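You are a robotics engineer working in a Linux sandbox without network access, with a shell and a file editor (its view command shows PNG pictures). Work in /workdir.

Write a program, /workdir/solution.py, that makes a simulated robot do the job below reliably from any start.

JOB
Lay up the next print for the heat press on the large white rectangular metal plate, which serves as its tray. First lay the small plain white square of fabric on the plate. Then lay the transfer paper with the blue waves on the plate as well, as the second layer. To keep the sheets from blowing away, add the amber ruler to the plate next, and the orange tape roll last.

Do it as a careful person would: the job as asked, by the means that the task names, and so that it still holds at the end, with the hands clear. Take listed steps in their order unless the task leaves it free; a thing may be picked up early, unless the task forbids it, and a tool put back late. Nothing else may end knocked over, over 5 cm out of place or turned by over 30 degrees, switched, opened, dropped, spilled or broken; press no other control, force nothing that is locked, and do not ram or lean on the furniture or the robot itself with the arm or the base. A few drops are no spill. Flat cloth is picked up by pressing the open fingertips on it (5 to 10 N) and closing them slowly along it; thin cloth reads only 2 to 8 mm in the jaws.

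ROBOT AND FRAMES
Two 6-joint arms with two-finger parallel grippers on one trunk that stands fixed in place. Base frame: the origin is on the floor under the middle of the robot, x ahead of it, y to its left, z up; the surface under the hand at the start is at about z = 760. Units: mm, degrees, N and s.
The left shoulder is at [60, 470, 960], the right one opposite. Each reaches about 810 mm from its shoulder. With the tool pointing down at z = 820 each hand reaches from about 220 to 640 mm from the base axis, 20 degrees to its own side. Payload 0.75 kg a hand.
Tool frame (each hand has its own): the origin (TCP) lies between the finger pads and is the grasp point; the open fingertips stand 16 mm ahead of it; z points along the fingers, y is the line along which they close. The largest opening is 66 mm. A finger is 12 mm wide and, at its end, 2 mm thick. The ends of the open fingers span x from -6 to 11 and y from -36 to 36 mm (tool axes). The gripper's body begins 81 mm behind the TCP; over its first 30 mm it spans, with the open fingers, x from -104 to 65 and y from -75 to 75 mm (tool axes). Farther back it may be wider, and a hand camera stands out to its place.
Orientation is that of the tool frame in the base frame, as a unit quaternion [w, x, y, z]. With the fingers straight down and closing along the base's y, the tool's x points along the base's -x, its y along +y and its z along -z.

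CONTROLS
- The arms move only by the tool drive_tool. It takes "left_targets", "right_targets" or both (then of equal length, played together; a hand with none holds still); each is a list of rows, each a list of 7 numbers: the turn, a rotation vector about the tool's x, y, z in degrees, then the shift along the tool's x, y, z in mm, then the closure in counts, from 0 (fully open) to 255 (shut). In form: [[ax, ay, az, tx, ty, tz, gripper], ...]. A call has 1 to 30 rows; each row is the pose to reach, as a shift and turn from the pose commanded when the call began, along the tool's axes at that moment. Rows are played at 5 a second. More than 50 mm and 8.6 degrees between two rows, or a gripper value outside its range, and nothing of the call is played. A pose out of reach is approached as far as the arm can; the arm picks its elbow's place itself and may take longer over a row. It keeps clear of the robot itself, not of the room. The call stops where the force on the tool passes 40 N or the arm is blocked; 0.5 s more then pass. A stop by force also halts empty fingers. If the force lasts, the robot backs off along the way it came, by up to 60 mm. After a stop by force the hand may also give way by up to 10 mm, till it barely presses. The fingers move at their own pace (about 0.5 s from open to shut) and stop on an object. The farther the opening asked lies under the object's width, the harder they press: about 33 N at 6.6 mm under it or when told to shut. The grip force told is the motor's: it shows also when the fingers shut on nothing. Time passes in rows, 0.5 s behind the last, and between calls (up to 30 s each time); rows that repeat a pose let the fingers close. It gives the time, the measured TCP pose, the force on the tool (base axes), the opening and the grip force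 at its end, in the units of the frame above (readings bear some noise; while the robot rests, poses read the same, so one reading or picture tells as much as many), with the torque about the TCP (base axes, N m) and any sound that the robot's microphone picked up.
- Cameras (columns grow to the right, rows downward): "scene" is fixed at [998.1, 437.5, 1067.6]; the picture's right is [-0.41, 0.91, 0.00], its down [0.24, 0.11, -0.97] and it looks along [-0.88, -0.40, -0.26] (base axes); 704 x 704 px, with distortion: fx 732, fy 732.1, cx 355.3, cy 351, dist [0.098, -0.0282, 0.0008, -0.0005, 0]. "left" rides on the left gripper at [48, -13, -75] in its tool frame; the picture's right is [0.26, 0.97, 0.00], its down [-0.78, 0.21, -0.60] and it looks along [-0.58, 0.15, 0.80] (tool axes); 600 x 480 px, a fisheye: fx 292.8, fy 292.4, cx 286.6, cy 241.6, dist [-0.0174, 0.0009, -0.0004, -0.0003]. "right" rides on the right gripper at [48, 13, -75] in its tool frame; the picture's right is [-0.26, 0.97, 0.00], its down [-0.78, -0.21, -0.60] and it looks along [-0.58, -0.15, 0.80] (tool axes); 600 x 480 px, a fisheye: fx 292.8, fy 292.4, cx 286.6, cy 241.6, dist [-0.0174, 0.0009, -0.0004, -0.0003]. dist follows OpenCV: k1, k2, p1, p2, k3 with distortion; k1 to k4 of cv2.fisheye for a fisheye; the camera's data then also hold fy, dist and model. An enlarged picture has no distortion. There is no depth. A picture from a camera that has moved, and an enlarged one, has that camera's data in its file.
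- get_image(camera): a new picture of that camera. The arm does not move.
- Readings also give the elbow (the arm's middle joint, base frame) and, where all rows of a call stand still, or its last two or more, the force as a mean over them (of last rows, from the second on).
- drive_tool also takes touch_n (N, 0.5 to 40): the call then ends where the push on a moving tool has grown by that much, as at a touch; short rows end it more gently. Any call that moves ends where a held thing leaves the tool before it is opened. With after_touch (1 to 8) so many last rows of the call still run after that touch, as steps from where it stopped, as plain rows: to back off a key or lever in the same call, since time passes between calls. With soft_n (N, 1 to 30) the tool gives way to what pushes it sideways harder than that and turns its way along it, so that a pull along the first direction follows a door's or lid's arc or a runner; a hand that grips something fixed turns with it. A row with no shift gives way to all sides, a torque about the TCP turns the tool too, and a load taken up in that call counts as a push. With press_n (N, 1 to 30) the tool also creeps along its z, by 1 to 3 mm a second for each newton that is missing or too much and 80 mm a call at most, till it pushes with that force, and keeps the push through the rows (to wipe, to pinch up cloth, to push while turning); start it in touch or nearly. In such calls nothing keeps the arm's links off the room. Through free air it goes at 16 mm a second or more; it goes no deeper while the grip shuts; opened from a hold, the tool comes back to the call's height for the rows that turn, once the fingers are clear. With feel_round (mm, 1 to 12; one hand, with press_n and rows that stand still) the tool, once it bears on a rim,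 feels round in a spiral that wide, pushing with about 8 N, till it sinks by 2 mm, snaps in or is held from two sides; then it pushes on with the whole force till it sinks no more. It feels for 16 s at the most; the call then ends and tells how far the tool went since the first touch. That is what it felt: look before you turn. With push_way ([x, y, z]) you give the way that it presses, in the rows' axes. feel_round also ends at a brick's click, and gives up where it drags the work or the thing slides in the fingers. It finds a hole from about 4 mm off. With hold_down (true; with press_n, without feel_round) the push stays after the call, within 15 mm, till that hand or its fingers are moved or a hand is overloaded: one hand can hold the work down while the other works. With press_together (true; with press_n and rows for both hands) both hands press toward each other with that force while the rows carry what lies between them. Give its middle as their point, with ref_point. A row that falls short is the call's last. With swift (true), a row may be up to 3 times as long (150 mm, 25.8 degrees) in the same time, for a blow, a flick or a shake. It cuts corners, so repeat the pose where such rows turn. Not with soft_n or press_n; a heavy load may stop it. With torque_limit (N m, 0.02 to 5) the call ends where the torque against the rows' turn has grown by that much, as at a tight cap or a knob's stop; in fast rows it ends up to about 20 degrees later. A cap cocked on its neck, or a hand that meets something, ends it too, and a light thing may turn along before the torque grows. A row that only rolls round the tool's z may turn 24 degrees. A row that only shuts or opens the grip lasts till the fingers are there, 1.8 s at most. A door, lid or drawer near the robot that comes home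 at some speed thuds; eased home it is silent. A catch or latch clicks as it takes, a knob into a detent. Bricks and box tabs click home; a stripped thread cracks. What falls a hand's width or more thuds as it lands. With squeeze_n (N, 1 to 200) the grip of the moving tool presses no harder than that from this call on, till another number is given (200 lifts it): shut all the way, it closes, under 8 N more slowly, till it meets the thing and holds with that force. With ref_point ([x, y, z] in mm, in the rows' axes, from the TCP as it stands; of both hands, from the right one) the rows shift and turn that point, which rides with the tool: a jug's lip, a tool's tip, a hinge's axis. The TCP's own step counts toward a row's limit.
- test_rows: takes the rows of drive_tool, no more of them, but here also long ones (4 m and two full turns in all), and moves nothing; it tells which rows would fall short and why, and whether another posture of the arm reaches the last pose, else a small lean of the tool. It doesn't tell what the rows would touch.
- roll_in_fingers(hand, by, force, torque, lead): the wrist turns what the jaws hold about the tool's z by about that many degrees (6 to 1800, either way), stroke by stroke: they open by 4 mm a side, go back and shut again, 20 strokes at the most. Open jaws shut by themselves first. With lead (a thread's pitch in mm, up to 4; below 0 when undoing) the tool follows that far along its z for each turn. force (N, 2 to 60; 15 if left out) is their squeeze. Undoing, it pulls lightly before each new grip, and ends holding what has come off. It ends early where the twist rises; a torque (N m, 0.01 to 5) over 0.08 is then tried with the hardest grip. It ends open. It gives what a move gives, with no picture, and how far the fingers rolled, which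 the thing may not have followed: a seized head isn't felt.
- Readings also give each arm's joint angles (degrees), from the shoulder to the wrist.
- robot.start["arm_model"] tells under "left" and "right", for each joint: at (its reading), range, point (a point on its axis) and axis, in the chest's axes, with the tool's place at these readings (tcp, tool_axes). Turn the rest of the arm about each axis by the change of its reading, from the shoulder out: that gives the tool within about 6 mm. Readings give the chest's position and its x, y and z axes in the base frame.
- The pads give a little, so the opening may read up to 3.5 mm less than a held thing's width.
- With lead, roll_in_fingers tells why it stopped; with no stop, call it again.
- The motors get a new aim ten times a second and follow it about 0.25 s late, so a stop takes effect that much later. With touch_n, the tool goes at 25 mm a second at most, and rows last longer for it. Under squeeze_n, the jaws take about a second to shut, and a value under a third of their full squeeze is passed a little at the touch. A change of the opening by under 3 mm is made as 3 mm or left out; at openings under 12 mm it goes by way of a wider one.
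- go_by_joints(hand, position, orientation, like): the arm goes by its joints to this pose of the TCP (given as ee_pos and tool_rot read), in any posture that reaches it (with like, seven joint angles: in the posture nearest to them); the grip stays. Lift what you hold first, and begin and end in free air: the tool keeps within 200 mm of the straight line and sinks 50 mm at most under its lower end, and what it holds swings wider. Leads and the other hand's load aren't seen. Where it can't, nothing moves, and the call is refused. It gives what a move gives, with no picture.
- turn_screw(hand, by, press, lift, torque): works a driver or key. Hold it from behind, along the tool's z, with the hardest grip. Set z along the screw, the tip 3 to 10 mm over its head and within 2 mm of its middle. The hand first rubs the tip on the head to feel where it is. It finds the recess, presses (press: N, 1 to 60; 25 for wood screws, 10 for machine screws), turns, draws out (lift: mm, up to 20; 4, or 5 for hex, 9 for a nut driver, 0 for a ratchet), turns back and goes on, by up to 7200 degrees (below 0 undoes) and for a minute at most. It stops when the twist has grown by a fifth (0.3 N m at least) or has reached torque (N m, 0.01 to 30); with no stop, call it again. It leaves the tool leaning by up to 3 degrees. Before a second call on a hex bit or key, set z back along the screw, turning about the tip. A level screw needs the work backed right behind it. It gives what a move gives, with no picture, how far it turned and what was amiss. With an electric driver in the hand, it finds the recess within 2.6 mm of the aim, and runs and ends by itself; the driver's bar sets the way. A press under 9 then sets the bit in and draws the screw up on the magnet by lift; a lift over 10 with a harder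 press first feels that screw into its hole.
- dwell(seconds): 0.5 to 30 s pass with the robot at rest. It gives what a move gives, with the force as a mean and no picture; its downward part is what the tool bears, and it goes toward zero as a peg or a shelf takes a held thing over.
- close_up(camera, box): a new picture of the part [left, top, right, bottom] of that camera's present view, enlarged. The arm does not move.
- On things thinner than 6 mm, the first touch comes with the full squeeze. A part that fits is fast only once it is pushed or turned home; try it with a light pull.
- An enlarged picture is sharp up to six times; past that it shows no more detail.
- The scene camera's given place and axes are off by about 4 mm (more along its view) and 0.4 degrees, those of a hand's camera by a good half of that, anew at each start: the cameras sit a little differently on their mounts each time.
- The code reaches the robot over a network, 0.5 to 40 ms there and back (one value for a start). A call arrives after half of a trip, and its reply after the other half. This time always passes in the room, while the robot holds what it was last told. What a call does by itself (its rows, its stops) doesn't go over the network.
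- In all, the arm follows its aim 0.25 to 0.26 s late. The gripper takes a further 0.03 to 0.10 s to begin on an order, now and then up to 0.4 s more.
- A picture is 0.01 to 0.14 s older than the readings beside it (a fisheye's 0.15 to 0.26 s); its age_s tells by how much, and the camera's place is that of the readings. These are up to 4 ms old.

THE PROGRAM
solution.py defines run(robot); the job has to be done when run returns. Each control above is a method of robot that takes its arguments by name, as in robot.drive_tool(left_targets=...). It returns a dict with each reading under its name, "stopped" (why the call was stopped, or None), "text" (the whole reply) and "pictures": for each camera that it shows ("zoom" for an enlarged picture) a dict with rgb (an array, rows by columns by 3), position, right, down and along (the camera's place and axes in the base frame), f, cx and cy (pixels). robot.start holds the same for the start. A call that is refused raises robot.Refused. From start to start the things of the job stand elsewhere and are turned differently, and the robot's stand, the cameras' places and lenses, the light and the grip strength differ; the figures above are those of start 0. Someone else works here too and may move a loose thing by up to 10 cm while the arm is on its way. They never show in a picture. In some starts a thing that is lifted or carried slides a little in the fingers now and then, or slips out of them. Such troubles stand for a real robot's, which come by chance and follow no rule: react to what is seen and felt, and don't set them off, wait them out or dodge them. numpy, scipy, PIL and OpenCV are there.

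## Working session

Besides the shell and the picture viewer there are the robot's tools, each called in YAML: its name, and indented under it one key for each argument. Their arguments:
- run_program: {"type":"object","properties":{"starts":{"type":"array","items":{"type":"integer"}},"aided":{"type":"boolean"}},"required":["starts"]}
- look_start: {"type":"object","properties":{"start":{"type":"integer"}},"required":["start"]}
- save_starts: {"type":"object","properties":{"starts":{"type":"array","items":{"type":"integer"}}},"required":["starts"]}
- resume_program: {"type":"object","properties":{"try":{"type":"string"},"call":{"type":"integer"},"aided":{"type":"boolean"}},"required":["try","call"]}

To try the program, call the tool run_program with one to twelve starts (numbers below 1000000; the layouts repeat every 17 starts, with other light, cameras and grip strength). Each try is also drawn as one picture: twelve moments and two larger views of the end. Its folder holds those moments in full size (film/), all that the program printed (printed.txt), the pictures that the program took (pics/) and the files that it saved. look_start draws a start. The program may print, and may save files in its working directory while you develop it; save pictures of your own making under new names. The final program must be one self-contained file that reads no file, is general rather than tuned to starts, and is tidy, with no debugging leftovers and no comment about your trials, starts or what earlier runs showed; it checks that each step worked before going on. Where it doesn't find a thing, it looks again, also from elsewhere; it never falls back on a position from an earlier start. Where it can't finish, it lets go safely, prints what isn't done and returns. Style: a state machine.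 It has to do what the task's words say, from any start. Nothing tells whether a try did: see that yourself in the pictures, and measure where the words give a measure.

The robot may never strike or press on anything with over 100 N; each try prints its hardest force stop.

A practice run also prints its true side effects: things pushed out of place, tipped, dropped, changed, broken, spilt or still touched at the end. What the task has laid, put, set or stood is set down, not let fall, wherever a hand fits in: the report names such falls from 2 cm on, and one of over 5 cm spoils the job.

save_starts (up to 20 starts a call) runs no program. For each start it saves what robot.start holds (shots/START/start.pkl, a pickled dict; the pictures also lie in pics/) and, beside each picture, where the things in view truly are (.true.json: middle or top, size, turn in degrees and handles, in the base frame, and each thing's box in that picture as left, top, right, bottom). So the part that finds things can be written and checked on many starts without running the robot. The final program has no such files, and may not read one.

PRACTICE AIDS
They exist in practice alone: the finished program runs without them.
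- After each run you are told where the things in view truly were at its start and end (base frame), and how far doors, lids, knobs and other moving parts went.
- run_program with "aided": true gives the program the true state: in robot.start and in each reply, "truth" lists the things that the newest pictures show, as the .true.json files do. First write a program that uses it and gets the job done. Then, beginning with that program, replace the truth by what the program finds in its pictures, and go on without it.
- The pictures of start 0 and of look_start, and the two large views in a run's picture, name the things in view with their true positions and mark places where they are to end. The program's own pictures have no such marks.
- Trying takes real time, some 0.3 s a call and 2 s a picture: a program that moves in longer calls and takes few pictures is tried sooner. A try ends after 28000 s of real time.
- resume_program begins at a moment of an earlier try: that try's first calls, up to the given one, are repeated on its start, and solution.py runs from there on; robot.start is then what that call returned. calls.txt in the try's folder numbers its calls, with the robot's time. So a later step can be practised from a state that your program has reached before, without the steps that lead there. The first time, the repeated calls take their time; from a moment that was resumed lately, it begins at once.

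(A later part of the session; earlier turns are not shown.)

View /workdir/dev/scenes0.png

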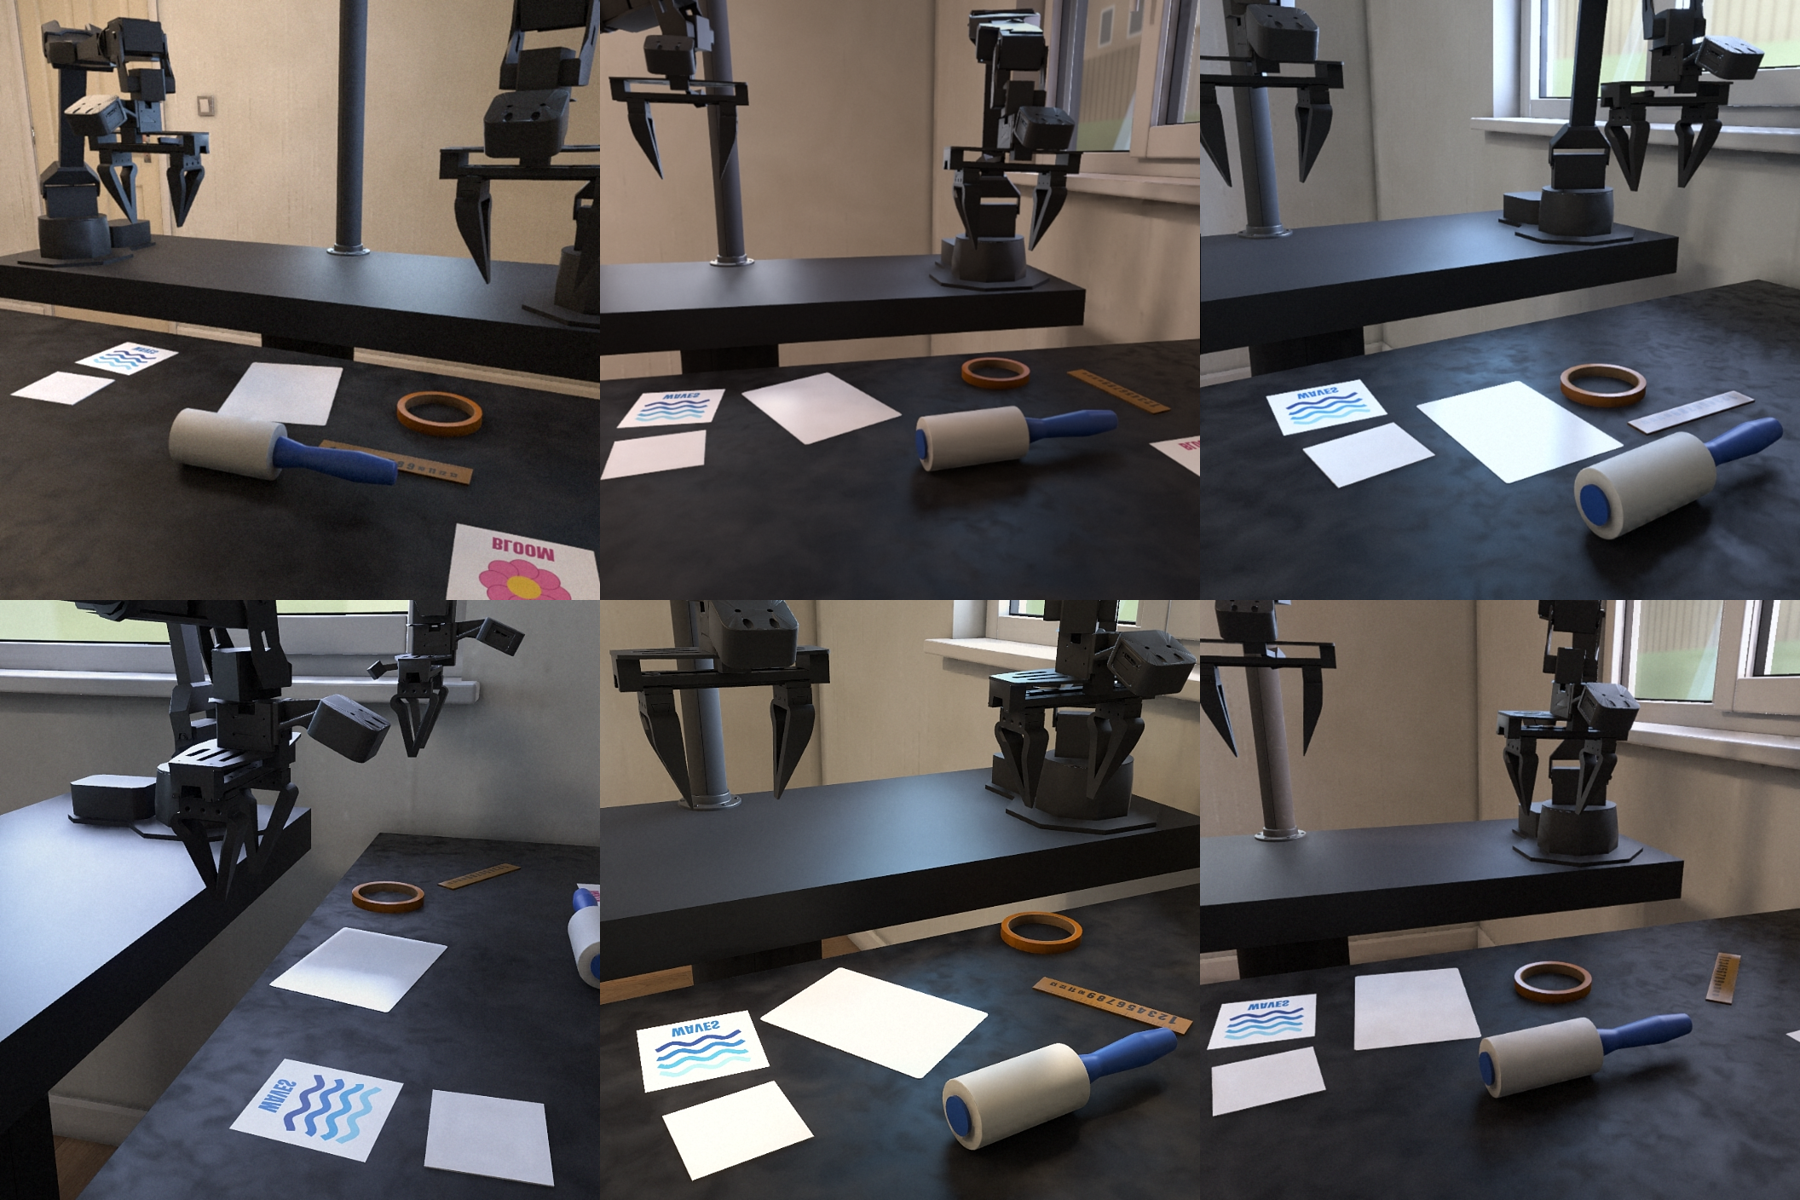

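View /workdir/dev/scenes1.png

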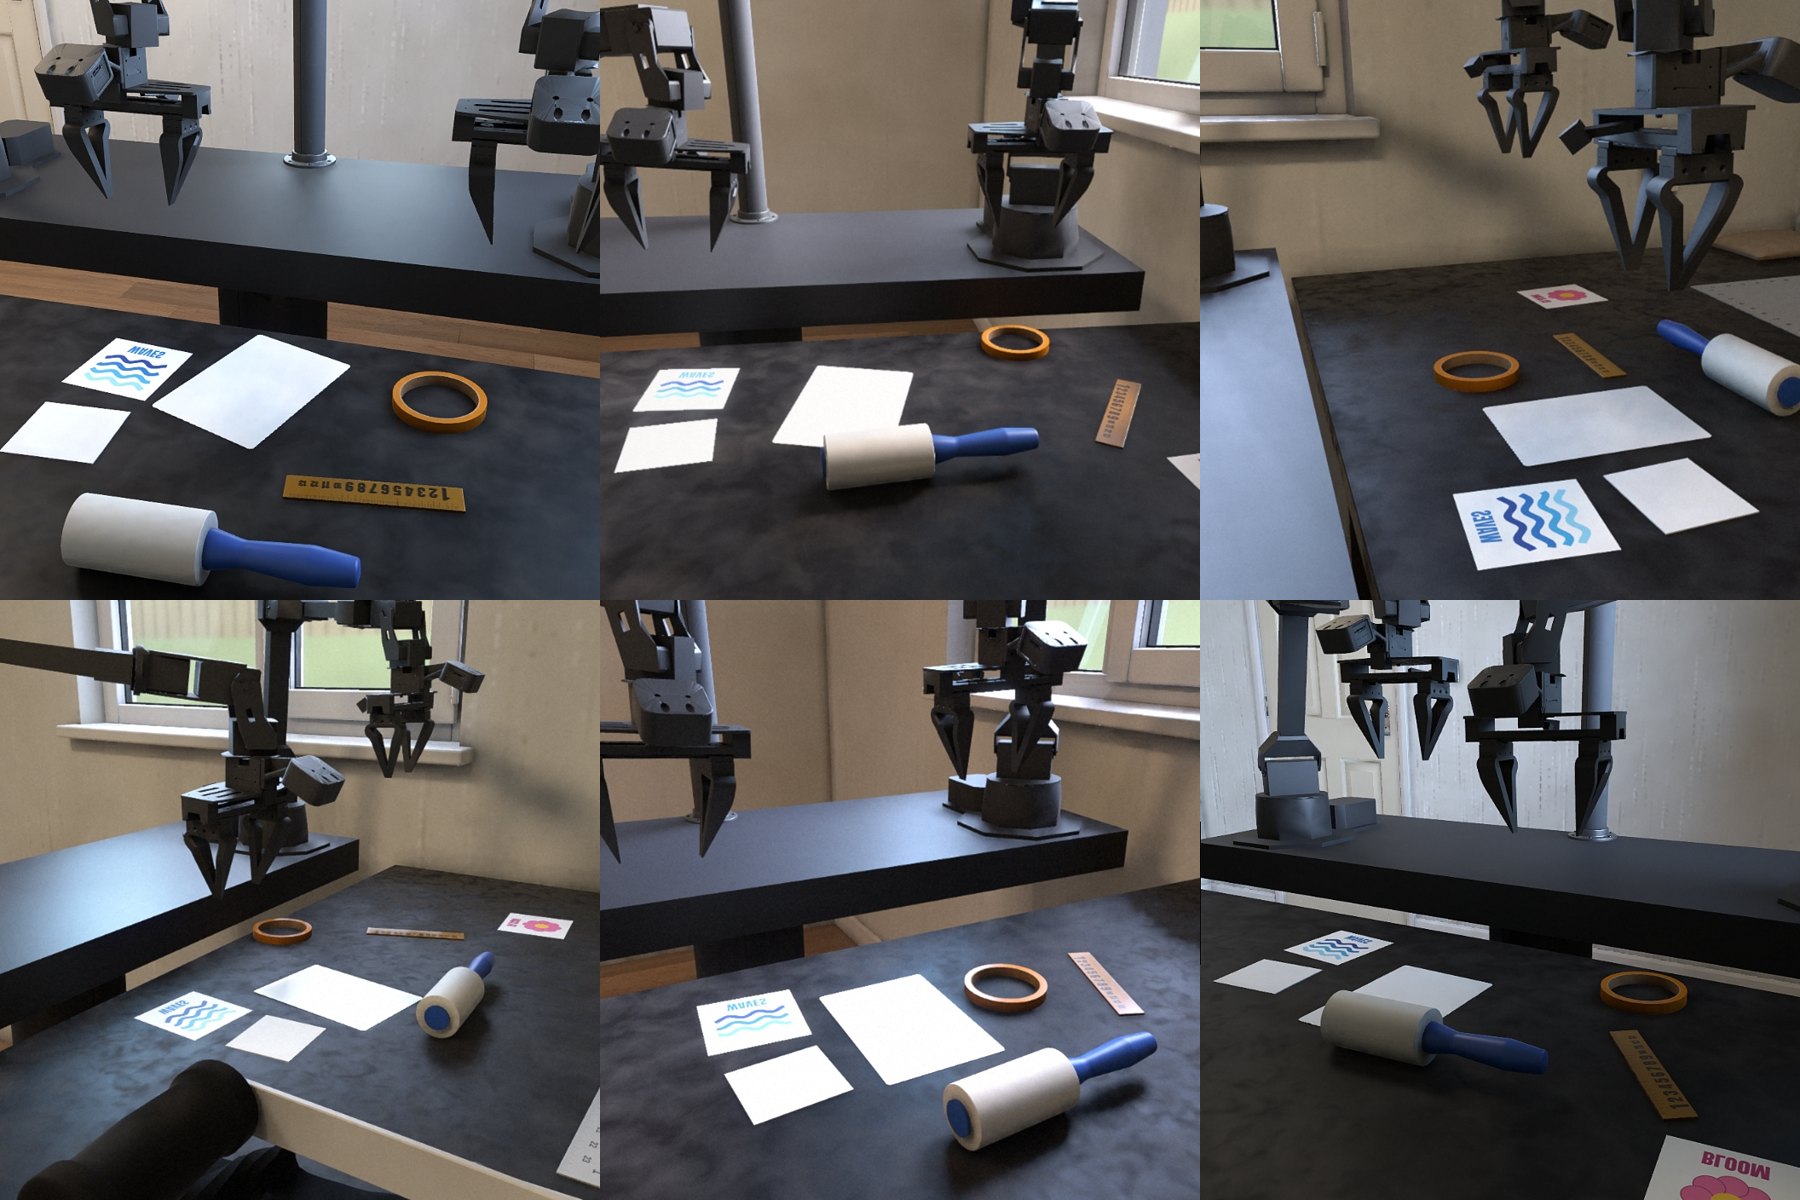

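View /workdir/dev/scenes2.png

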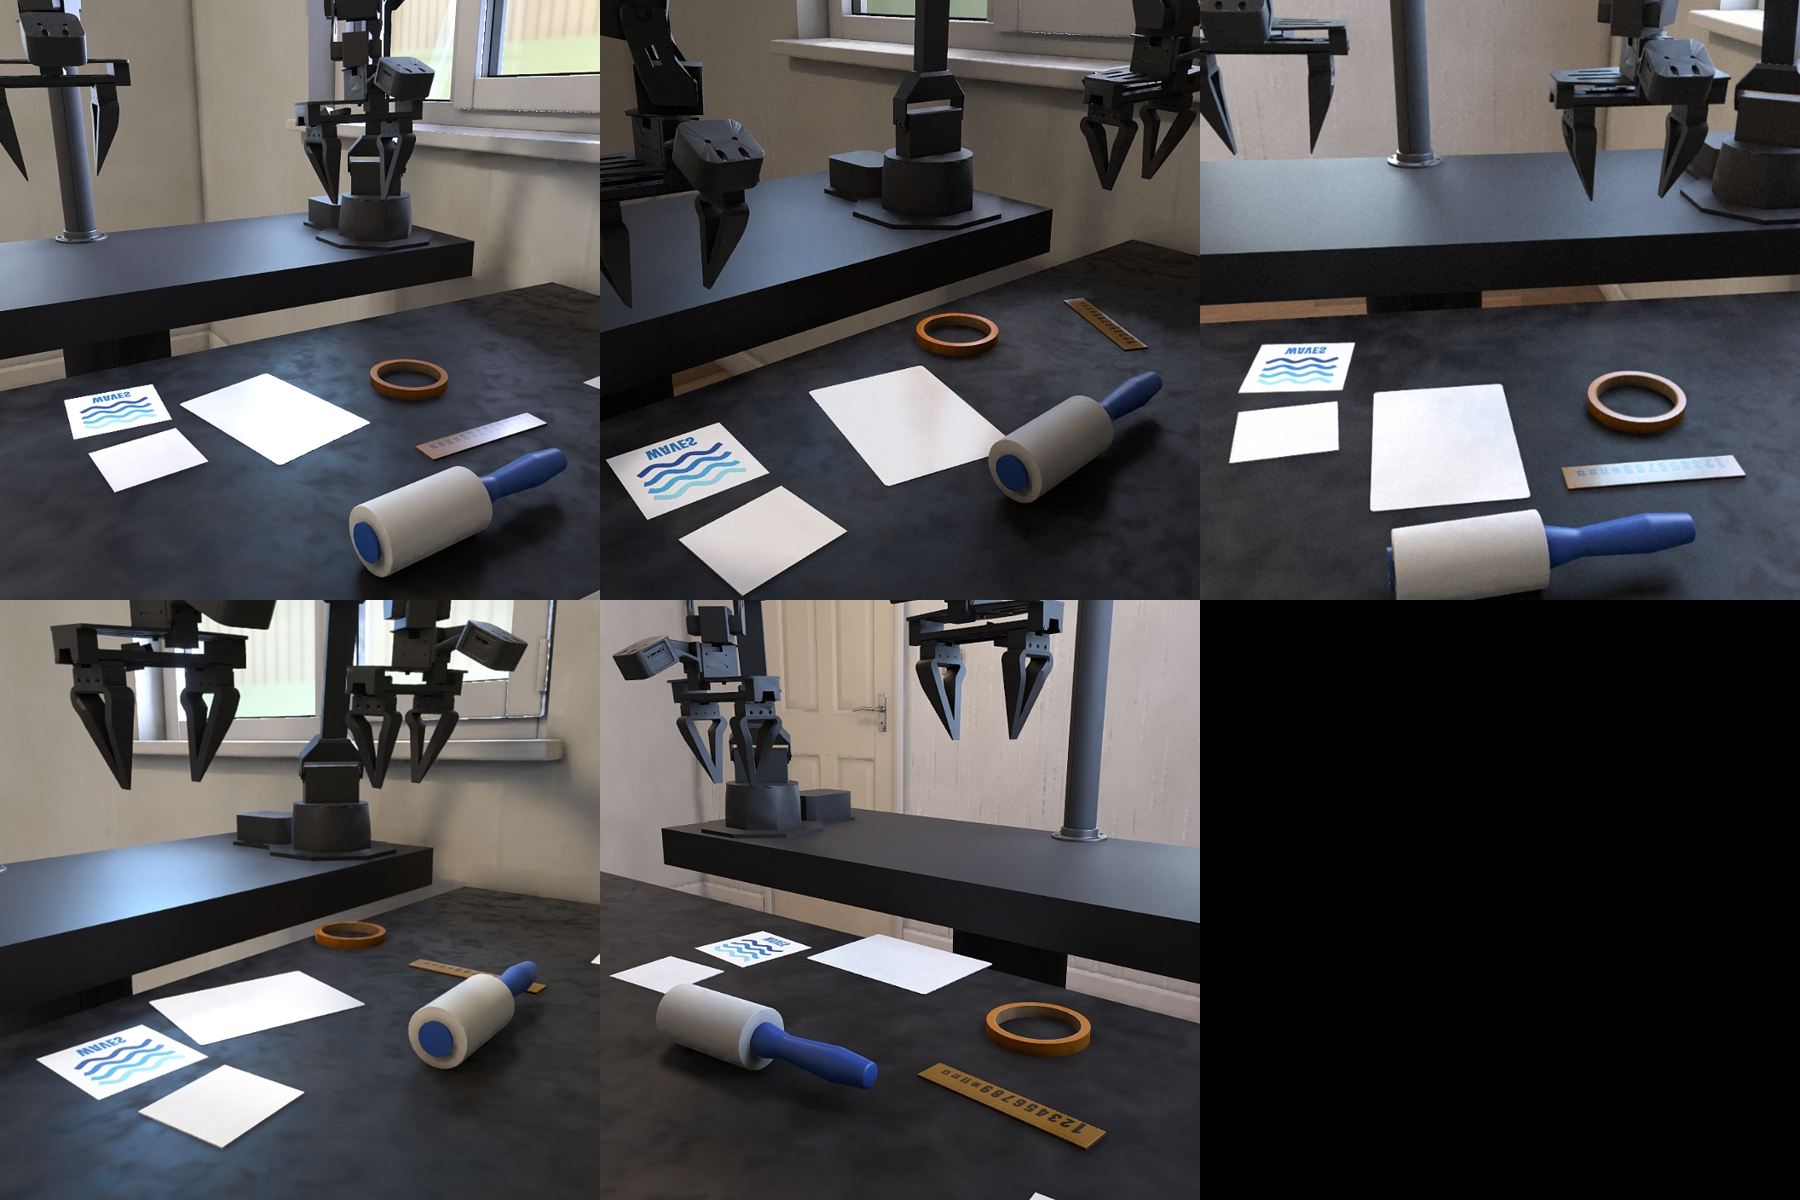

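```bash
cd /workdir; python3 - <<'E'
from PIL import Image
for c in ['left','right']:
    W=Image.new('RGB',(4*480,3*384))
    for i,s in enumerate(range(12)):
        W.paste(Image.open(f'/workdir/shots/{s}/pics/000_{c}.png').resize((480,384)),((i%4)*480,(i//4)*384))
    W.save(f'/workdir/dev/hands_{c}.png')
E
```

```text
(no output)
```

View /workdir/dev/hands_right.png

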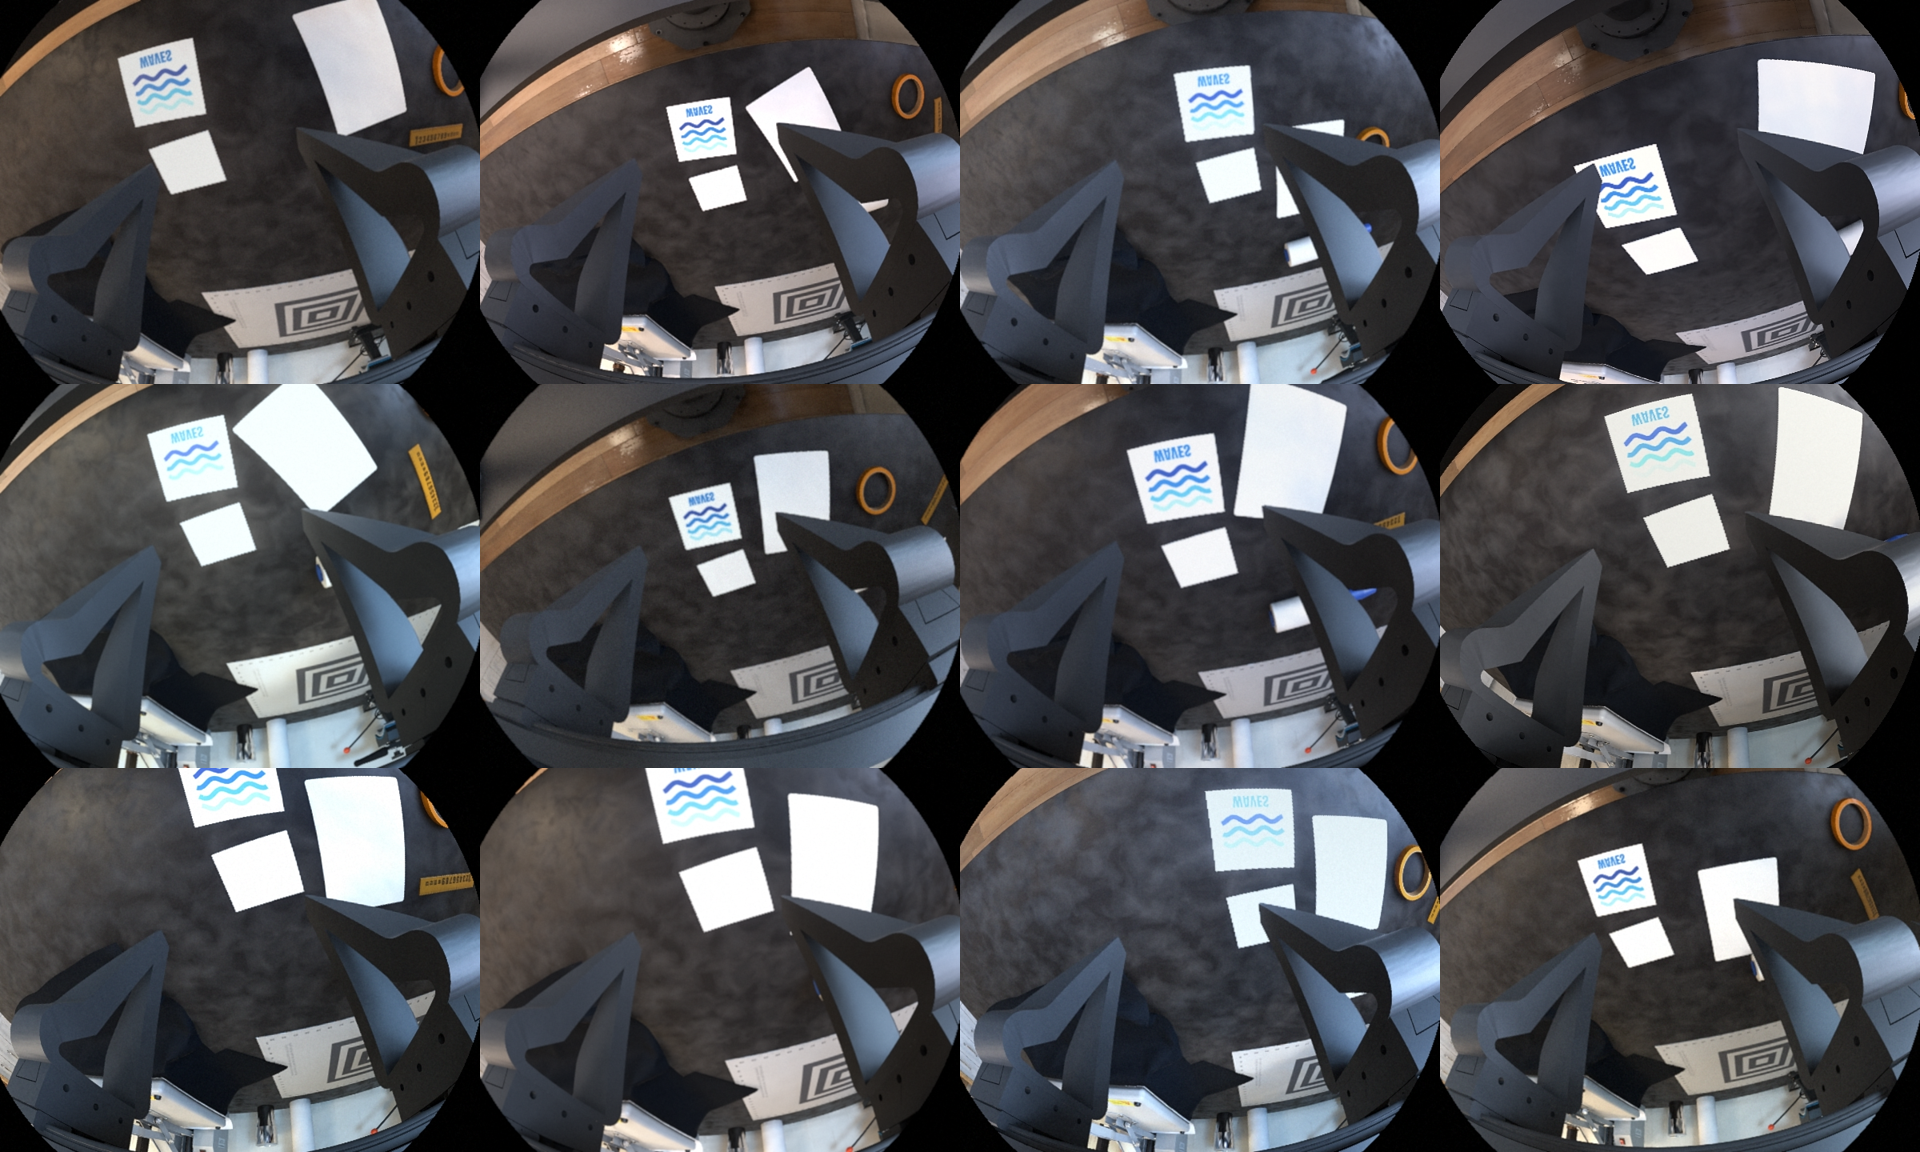

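```bash
cd /workdir; cat > dev/cams.py <<'E'
import json,pickle,numpy as np
from scipy.spatial.transform import Rotation as Rot
for s in range(17):
    d=pickle.load(open(f'shots/{s}/start.pkl','rb'))
    out=[]
    for h in ['left','right']:
        p=d['pictures'][h]; q=d[h+'_tool_rot']; R=Rot.from_quat([*q[1:],q[0]]).as_matrix(); t=np.array(d[h+'_ee_pos'])
        out.append(f"{h} pos {np.round(R.T@(p['position']-t),1)} along {np.round(R.T@p['along'],3)} f {p['f']} c {p['cx']},{p['cy']} {p['rgb'].shape[:2]} {p['model']}")
    p=d['pictures']['scene']
    print(s,*out,f"scene f {p['f']} {p['rgb'].shape[:2]} {p['model']}",sep=' | ')
E
python3 dev/cams.py
```

```text
0 | left pos [ 48.3 -12.4 -76. ] along [-0.578  0.152  0.802] f 292.8 c 286.6,241.6 (480, 600) fisheye | right pos [ 48.3  12.3 -76.2] along [-0.577 -0.154  0.802] f 292.8 c 286.6,241.6 (480, 600) fisheye | scene f 732.0 (704, 704) radial
1 | left pos [ 47.5 -12.3 -76.2] along [-0.577  0.154  0.802] f 292.8 c 286.6,241.6 (480, 600) fisheye | right pos [ 47.5  13.5 -76.1] along [-0.577 -0.153  0.802] f 292.8 c 286.6,241.6 (480, 600) fisheye | scene f 715.6 (704, 704) radial
2 | left pos [ 47.9 -13.  -76.1] along [-0.575  0.153  0.804] f 292.8 c 286.6,241.6 (480, 600) fisheye | right pos [ 48.3  11.8 -75.9] along [-0.576 -0.152  0.804] f 292.8 c 286.6,241.6 (480, 600) fisheye | scene f 823.9 (704, 704) radial
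3 | left pos [ 48.4 -12.2 -76. ] along [-0.577  0.152  0.803] f 292.8 c 286.6,241.6 (480, 600) fisheye | right pos [ 48.3  12.7 -76.1] along [-0.577 -0.155  0.802] f 292.8 c 286.6,241.6 (480, 600) fisheye | scene f 913.4 (704, 704) radial
4 | left pos [ 48.1 -12.2 -75.6] along [-0.577  0.151  0.803] f 292.8 c 286.6,241.6 (480, 600) fisheye | right pos [ 48.5  12.6 -75.7] along [-0.577 -0.152  0.803] f 292.8 c 286.6,241.6 (480, 600) fisheye | scene f 931.4 (704, 704) radial
5 | left pos [ 48.1 -12.7 -75.8] along [-0.576  0.153  0.803] f 292.8 c 286.6,241.6 (480, 600) fisheye | right pos [ 48.3  12.5 -76. ] along [-0.577 -0.153  0.802] f 292.8 c 286.6,241.6 (480, 600) fisheye | scene f 784.6 (704, 704) radial
6 | left pos [ 47.5 -12.2 -75.9] along [-0.575  0.153  0.803] f 292.8 c 286.6,241.6 (480, 600) fisheye | right pos [ 47.6  13.3 -75.7] along [-0.578 -0.153  0.802] f 292.8 c 286.6,241.6 (480, 600) fisheye | scene f 878.7 (704, 704) radial
7 | left pos [ 47.7 -12.2 -75.7] along [-0.578  0.153  0.801] f 292.8 c 286.6,241.6 (480, 600) fisheye | right pos [ 48.1  13.1 -76.3] along [-0.578 -0.152  0.802] f 292.8 c 286.6,241.6 (480, 600) fisheye | scene f 772.6 (704, 704) radial
8 | left pos [ 47.8 -11.8 -76. ] along [-0.577  0.148  0.803] f 292.8 c 286.6,241.6 (480, 600) fisheye | right pos [ 48.1  13.3 -76.1] along [-0.576 -0.157  0.803] f 292.8 c 286.6,241.6 (480, 600) fisheye | scene f 931.4 (704, 704) radial
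9 | left pos [ 47.3 -13.4 -75.6] along [-0.576  0.157  0.803] f 292.8 c 286.6,241.6 (480, 600) fisheye | right pos [ 47.4  12.3 -75.8] along [-0.577 -0.151  0.803] f 292.8 c 286.6,241.6 (480, 600) fisheye | scene f 931.4 (704, 704) radial
10 | left pos [ 47.9 -11.9 -75.9] along [-0.575  0.153  0.804] f 292.8 c 286.6,241.6 (480, 600) fisheye | right pos [ 48.   13.2 -76.1] along [-0.576 -0.154  0.803] f 292.8 c 286.6,241.6 (480, 600) fisheye | scene f 799.5 (704, 704) radial
11 | left pos [ 47.5 -12.1 -76.1] along [-0.575  0.154  0.804] f 292.8 c 286.6,241.6 (480, 600) fisheye | right pos [ 47.8  13.6 -76.2] along [-0.577 -0.153  0.802] f 292.8 c 286.6,241.6 (480, 600) fisheye | scene f 830.8 (704, 704) radial
12 | left pos [ 48.4 -12.6 -75.9] along [-0.576  0.153  0.803] f 292.8 c 286.6,241.6 (480, 600) fisheye | right pos [ 48.2  12.  -75.8] along [-0.576 -0.153  0.803] f 292.8 c 286.6,241.6 (480, 600) fisheye | scene f 799.6 (704, 704) radial
13 | left pos [ 47.8 -12.3 -75.8] along [-0.576  0.153  0.803] f 292.8 c 286.6,241.6 (480, 600) fisheye | right pos [ 48.1  13.2 -75.7] along [-0.578 -0.154  0.802] f 292.8 c 286.6,241.6 (480, 600) fisheye | scene f 931.4 (704, 704) radial
14 | left pos [ 47.5 -12.4 -75.6] along [-0.576  0.154  0.803] f 292.8 c 286.6,241.6 (480, 600) fisheye | right pos [ 47.8  13.1 -75.9] along [-0.575 -0.153  0.804] f 292.8 c 286.6,241.6 (480, 600) fisheye | scene f 931.4 (704, 704) radial
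15 | left pos [ 47.7 -12.3 -75.9] along [-0.577  0.152  0.802] f 292.8 c 286.6,241.6 (480, 600) fisheye | right pos [ 48.3  13.3 -75.9] along [-0.578 -0.154  0.802] f 292.8 c 286.6,241.6 (480, 600) fisheye | scene f 852.2 (704, 704) radial
16 | left pos [ 47.4 -13.  -75.7] along [-0.577  0.151  0.803] f 292.8 c 286.6,241.6 (480, 600) fisheye | right pos [ 47.7  12.6 -75.4] along [-0.577 -0.153  0.802] f 292.8 c 286.6,241.6 (480, 600) fisheye | scene f 898.6 (704, 704) radial
```

look_start:
  start: 2

```text
t: 0.0
left_ee_pos: [453.4, 284.5, 982.7]
left_tool_rot: [-0.004, 0.001, 1.0, 0.003]
left_force: [-0.4, 0.6, -0.3]
left_wrist_torque: [0.01, 0.0, 0.0]
left_width: 66.1
left_finger_force: 0.0
left_joint angles: [25.3, 16.3, 0.0, 83.1, 0.0, 81.3, 25.1]
left_elbow: [187.9, 410.0, 1231.0]
right_ee_pos: [333.8, -118.3, 999.0]
right_tool_rot: [-0.004, 0.0, 1.0, -0.006]
right_force: [-0.8, 0.5, -0.2]
right_wrist_torque: [0.02, -0.04, 0.01]
right_width: 66.1
right_finger_force: 0.1
right_joint angles: [52.1, 18.1, 0.0, 77.2, 0.0, 85.5, 52.0]
right_elbow: [151.9, -351.9, 1227.1]
chest position: [-0.0, 0.0, 959.9]
chest axes: [[1.0, -0.0002, 0.0], [0.0002, 1.0, 0.0], [0.0, 0.0, 1.0]]
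pictures: runs/002_start2/pics/000_scene.png, runs/002_start2/pics/000_right.png, runs/002_start2/pics/000_left.png
```

View /workdir/runs/002_start2/pics/000_scene.png

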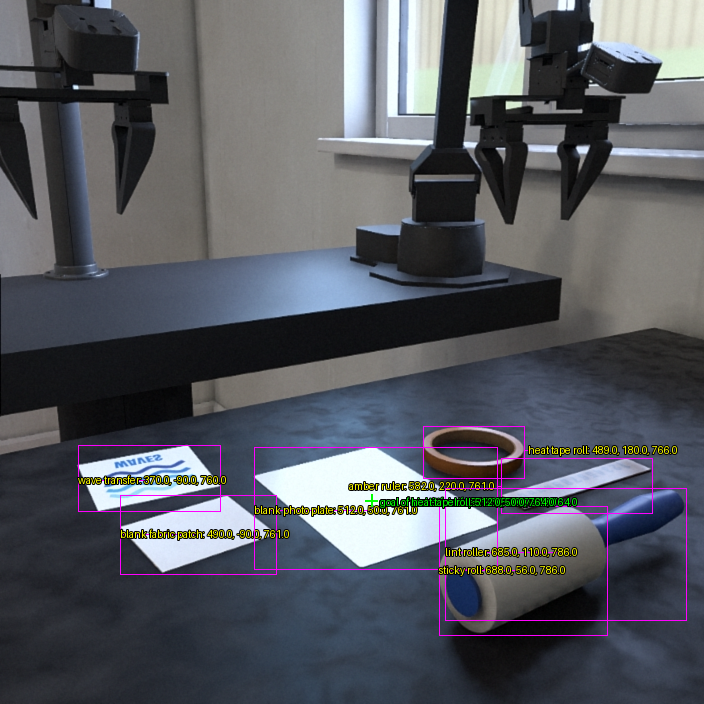

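```bash
cd /workdir; cat > dev/geo.py <<'E'
import numpy as np, cv2
from scipy.spatial.transform import Rotation as Rot
def cam_axes(p):
    R=np.array([p['right'],p['down'],p['along']],float).T
    u,_,v=np.linalg.svd(R); return u@v
def project(p,P,R=None,t=None):
    R=cam_axes(p) if R is None else R; t=np.asarray(p['position'],float) if t is None else t
    q=(np.asarray(P,float)-t)@R
    d=p.get('dist'); fy=p.get('fy',p['f'])
    if p.get('model')=='fisheye':
        r=np.hypot(q[...,0],q[...,1]); th=np.arctan2(r,q[...,2]); t2=th*th
        s=th*(1+t2*(d[0]+t2*(d[1]+t2*(d[2]+t2*d[3]))))/np.maximum(r,1e-9)
        x,y=q[...,0]*s,q[...,1]*s; ok=th<1.2
    else:
        z=np.maximum(q[...,2],1e-6); x,y=q[...,0]/z,q[...,1]/z; r2=x*x+y*y; ok=(q[...,2]>0)&(r2<1.2)
        if d is not None:
            k=1+r2*(d[0]+r2*(d[1]+r2*d[4]))
            x,y=x*k+2*d[2]*x*y+d[3]*(r2+2*x*x), y*k+d[2]*(r2+2*y*y)+2*d[3]*x*y
    return np.stack([p['f']*x+p['cx'],fy*y+p['cy']],-1),ok
def top(p,x0=150,x1=800,y0=-300,y1=650,res=1.0,R=None,t=None,z=760.5):
    xs=np.arange(x1,x0,-res); ys=np.arange(y1,y0,-res)
    X,Y=np.meshgrid(xs,ys,indexing='ij')
    uv,ok=project(p,np.stack([X,Y,np.full_like(X,z)],-1),R,t)
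    uv[~ok]=-10
    return cv2.remap(p['rgb'],uv[...,0].astype('f'),uv[...,1].astype('f'),cv2.INTER_LINEAR)
def outline(t):
    if 'own_corners' in t: return np.array(t['own_corners'],float)
    if 'size' in t:
        a=np.radians(t['yaw']); c,s=np.cos(a),np.sin(a); w,h,_=t['size']
        if 'tape' in t['name']:
            k=np.linspace(0,2*np.pi,24,endpoint=False); return np.c_[t['centre'][0]+46*np.cos(k),t['centre'][1]+46*np.sin(k),np.full(24,t['foot_top_z'][1])]
        L=np.array([[-w,-h],[w,-h],[w,h],[-w,h]])/2
        return np.c_[L@np.array([[c,s],[-s,c]])+t['centre'][:2],np.full(4,t['foot_top_z'][1])]
E
cat > dev/tops.py <<'E'
import sys,json,pickle; sys.path.insert(0,'dev')
from geo import *
rows=[]
for s in map(int,sys.argv[1:]):
    d=pickle.load(open(f'shots/{s}/start.pkl','rb')); row=[]
    th=json.load(open(f'shots/{s}/pics/000_scene.true.json'))['things']
    for c in ['scene','left','right']:
        im=top(d['pictures'][c],res=1.5).copy()
        for t in th:
            o=outline(t)
            if o is not None: cv2.polylines(im,[np.round(np.c_[(650-o[:,1]),(800-o[:,0])]/1.5).astype(np.int32)],True,(0,255,0),1)
        row.append(im)
    rows.append(np.hstack(row))
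cv2.imwrite('dev/tops.png',np.vstack(rows)[...,::-1])
E
python3 dev/tops.py 0 2 9
```

```text
(no output)
```

View /workdir/dev/tops.png

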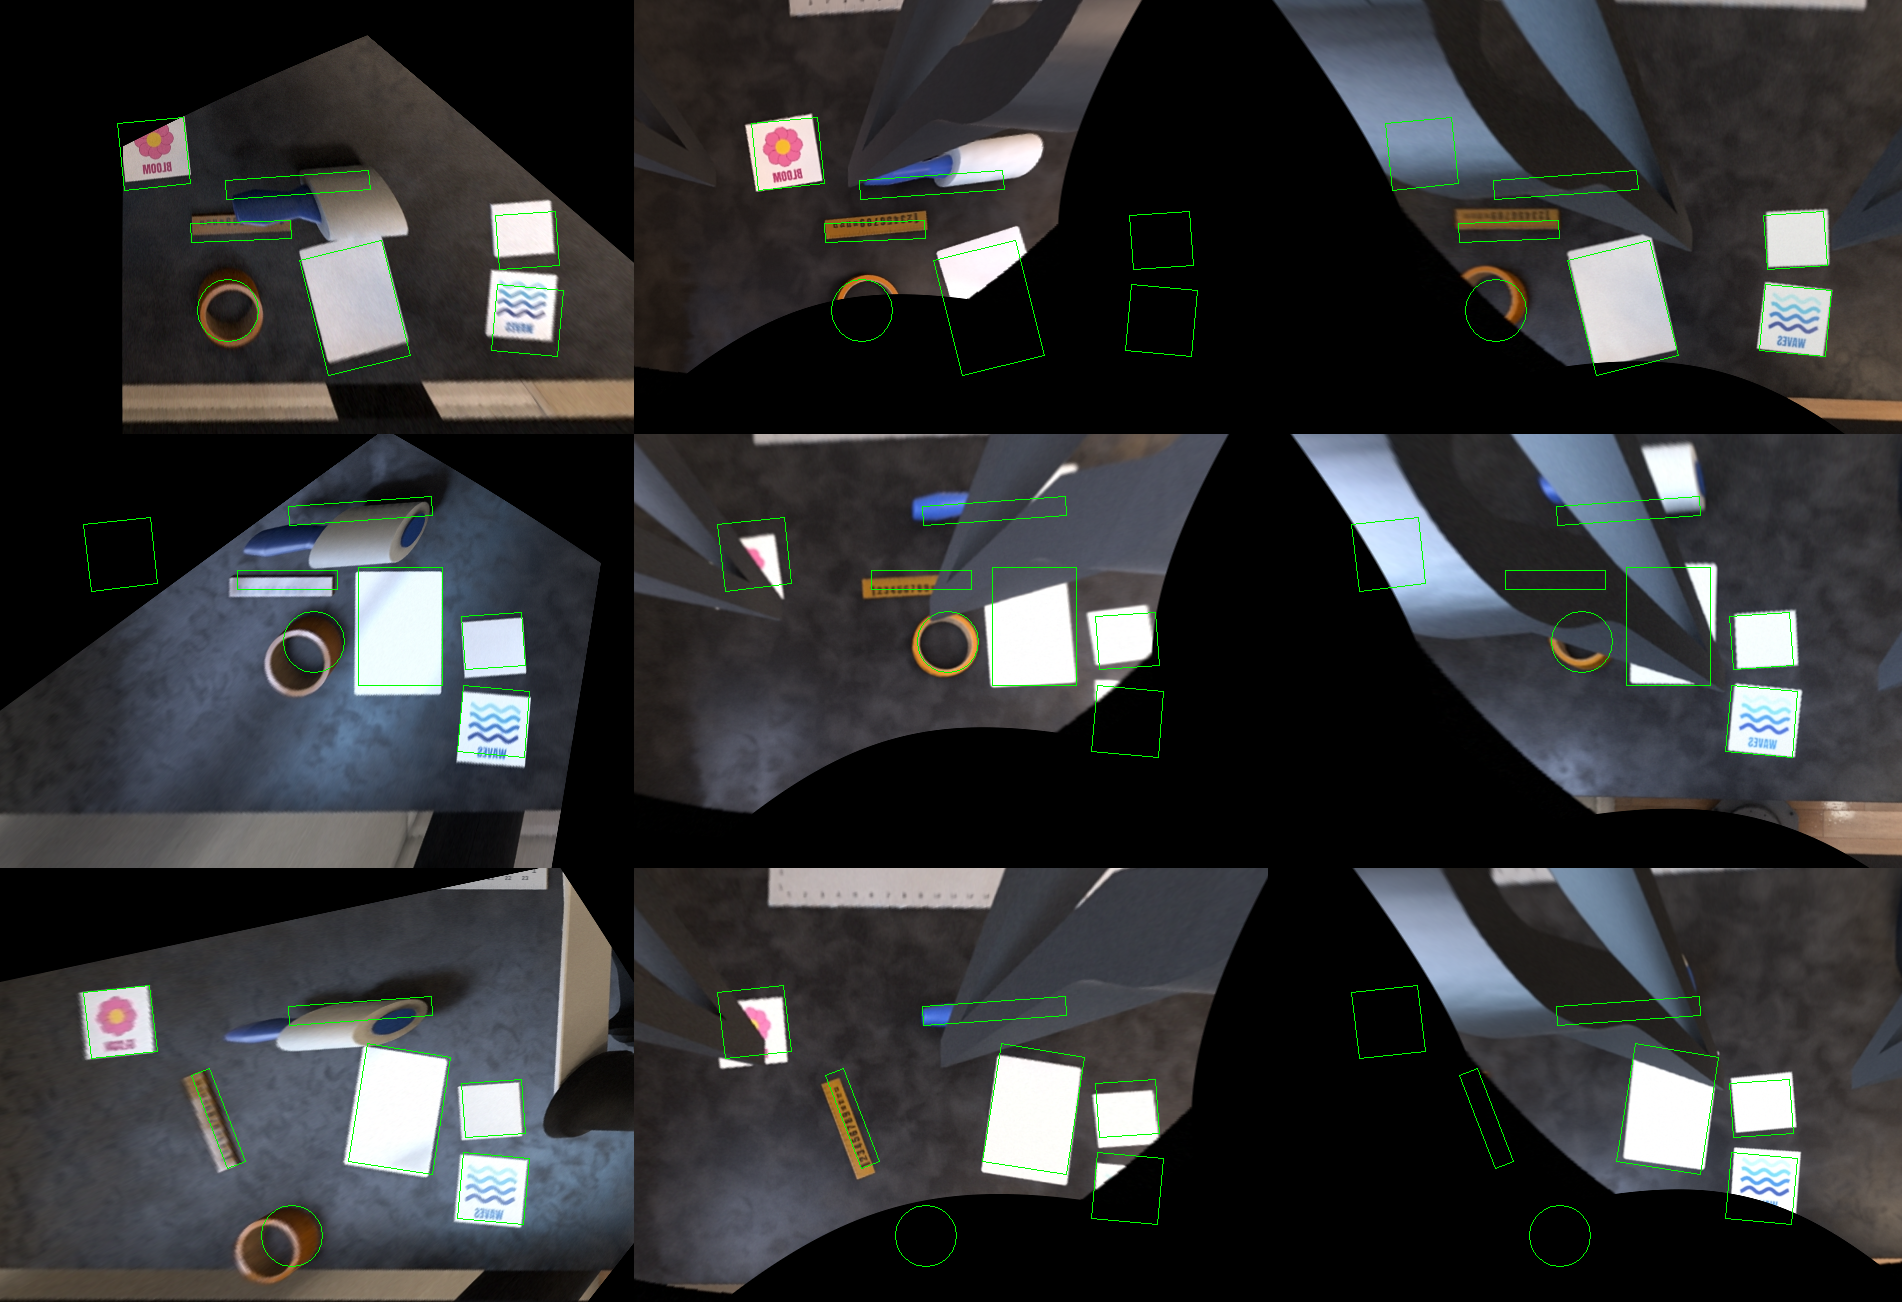

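```bash
cd /workdir; cat > dev/xlib.py <<'E'
import numpy as np, cv2, pickle
from scipy.spatial.transform import Rotation as Rot
DOWN=np.diag([-1.,1,-1])
def pose_R(az,lean=0,roll=0):
    return Rot.from_euler('z',az,degrees=True).as_matrix()@Rot.from_euler('y',-lean,degrees=True).as_matrix()@DOWN@Rot.from_euler('x',roll,degrees=True).as_matrix()
class X:
    def __init__(s,robot):
        s.r=robot; s.last=robot.start; s.grip={'left':0,'right':0}; s.log=[]; s.n=0
        s.truth={t['name']:t for t in robot.start.get('truth',[])}
    def note(s,tag,rep,h=None,full=False):
        s.n+=1
        if 'left_ee_pos' in rep: s.last=rep
        for t in rep.get('truth',[]) or []: s.truth[t['name']]=t
        s.log.append((tag,{k:v for k,v in rep.items()}))
        if h:
            L=s.last
            print(f"#{s.n} {tag}: t={L['t']} pos={L[h+'_ee_pos']} f={L[h+'_force']} tq={L[h+'_wrist_torque']} w={L[h+'_width']} ff={L[h+'_finger_force']} stop={rep['stopped']} pics={list(rep.get('pictures',{}))}")
        if full: print('   '+'\n   '.join(l for l in rep['text'].split('\n') if not l.startswith(('left_','right_','chest','t:'))))
        return rep
    def pose(s,h):
        q=s.last[h+'_tool_rot']; return np.array(s.last[h+'_ee_pos']),Rot.from_quat([*q[1:],q[0]]).as_matrix()
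    def by(s,h,d,Rt=None,step=30,grip=None,tag='move',hold=0,full=True,**kw):
        p,R=s.pose(h); d=R.T@np.asarray(d,float)
        rv=np.zeros(3) if Rt is None else Rot.from_matrix(R.T@Rt).as_rotvec(degrees=True)
        n=int(min(30-hold,max(1,np.ceil(np.linalg.norm(d)/step),np.ceil(np.linalg.norm(rv)/7))))
        g0=s.grip[h]; g1=g0 if grip is None else grip; s.grip[h]=g1
        rows=[[*(rv*k/n),*(d*k/n),g1] for k in range(1,n+1)]
        rows+=[rows[-1]]*hold
        return s.note(tag,s.r.drive_tool(**{h+'_targets':[[float(v) for v in r] for r in rows]},**kw),h,full)
    def to(s,h,P,Rt=None,it=1,**kw):
        for i in range(it): rep=s.by(h,np.asarray(P)-s.pose(h)[0],Rt,**kw)
        return rep
    def jaws(s,h,g1,n=1,pre=0,post=0,tag='jaws',**kw):
        g0=s.grip[h]; s.grip[h]=g1
        rows=[[0,0,0,0,0,0,g0]]*pre+[[0,0,0,0,0,0,float(g0+(g1-g0)*k/n)] for k in range(1,n+1)]+[[0,0,0,0,0,0,g1]]*post
        return s.note(tag,s.r.drive_tool(**{h+'_targets':rows},**kw),h,True)
    def pic(s,c,tag='pic'):
        return s.note(tag,s.r.get_image(camera=c))['pictures'][c]
    def zoom(s,P,half=70,tag='zoom'):
        uv,_=project(s.r.start['pictures']['scene'],np.asarray(P,float)); u,v=np.clip(uv,half,704-half)
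        return s.note(tag,s.r.close_up(camera='scene',box=[int(u-half),int(v-half),int(u+half),int(v+half)]))
    def show(s,name):
        t=s.truth.get(name); print('   TRUTH',{k:v for k,v in t.items() if k not in('box','corners')} if t else None)
    def save(s): pickle.dump(s.log,open('log.pkl','wb'))
E
cat > dev/e1.py <<'E'
def run(robot):
    x=X(robot); h='right'
    print(list(robot.start))
    for name in ['blank fabric patch','wave transfer']:
        c=np.array(x.truth[name]['centre']); pl=np.array(x.truth['blank photo plate']['centre'])
        R=pose_R(0)
        x.to(h,c+[0,0,110],R,it=2,grip=0); x.pic(h)
        x.to(h,c+[0,0,40],R,it=1,grip=100); x.pic(h)
        x.by(h,[0,0,-35],step=3,touch_n=4,tag='touch')
        x.jaws(h,100,n=5,press_n=7,tag='press'); x.pic(h)
        x.jaws(h,255,n=14,post=3,press_n=7,tag='pinch'); x.pic(h); x.zoom(c); x.show(name)
        x.by(h,[0,0,40],step=8,tag='lift'); x.pic(h); x.zoom(c+[0,0,20]); x.show(name)
        R2=pose_R(0,20)
        g=c+[0,-110,0]
        x.to(h,g+[0,0,50],None,it=1); x.pic(h)
        x.by(h,[0,0,-45],step=3,touch_n=3,tag='touch'); x.zoom(g)
        x.jaws(h,100,n=10,tag='open'); x.pic(h)
        x.by(h,[0,0,90],step=10,tag='lift'); x.pic(h); x.zoom(g); x.show(name)
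    x.save()
E
cat dev/geo.py dev/xlib.py dev/e1.py > solution.py
```

```text
(no output)
```

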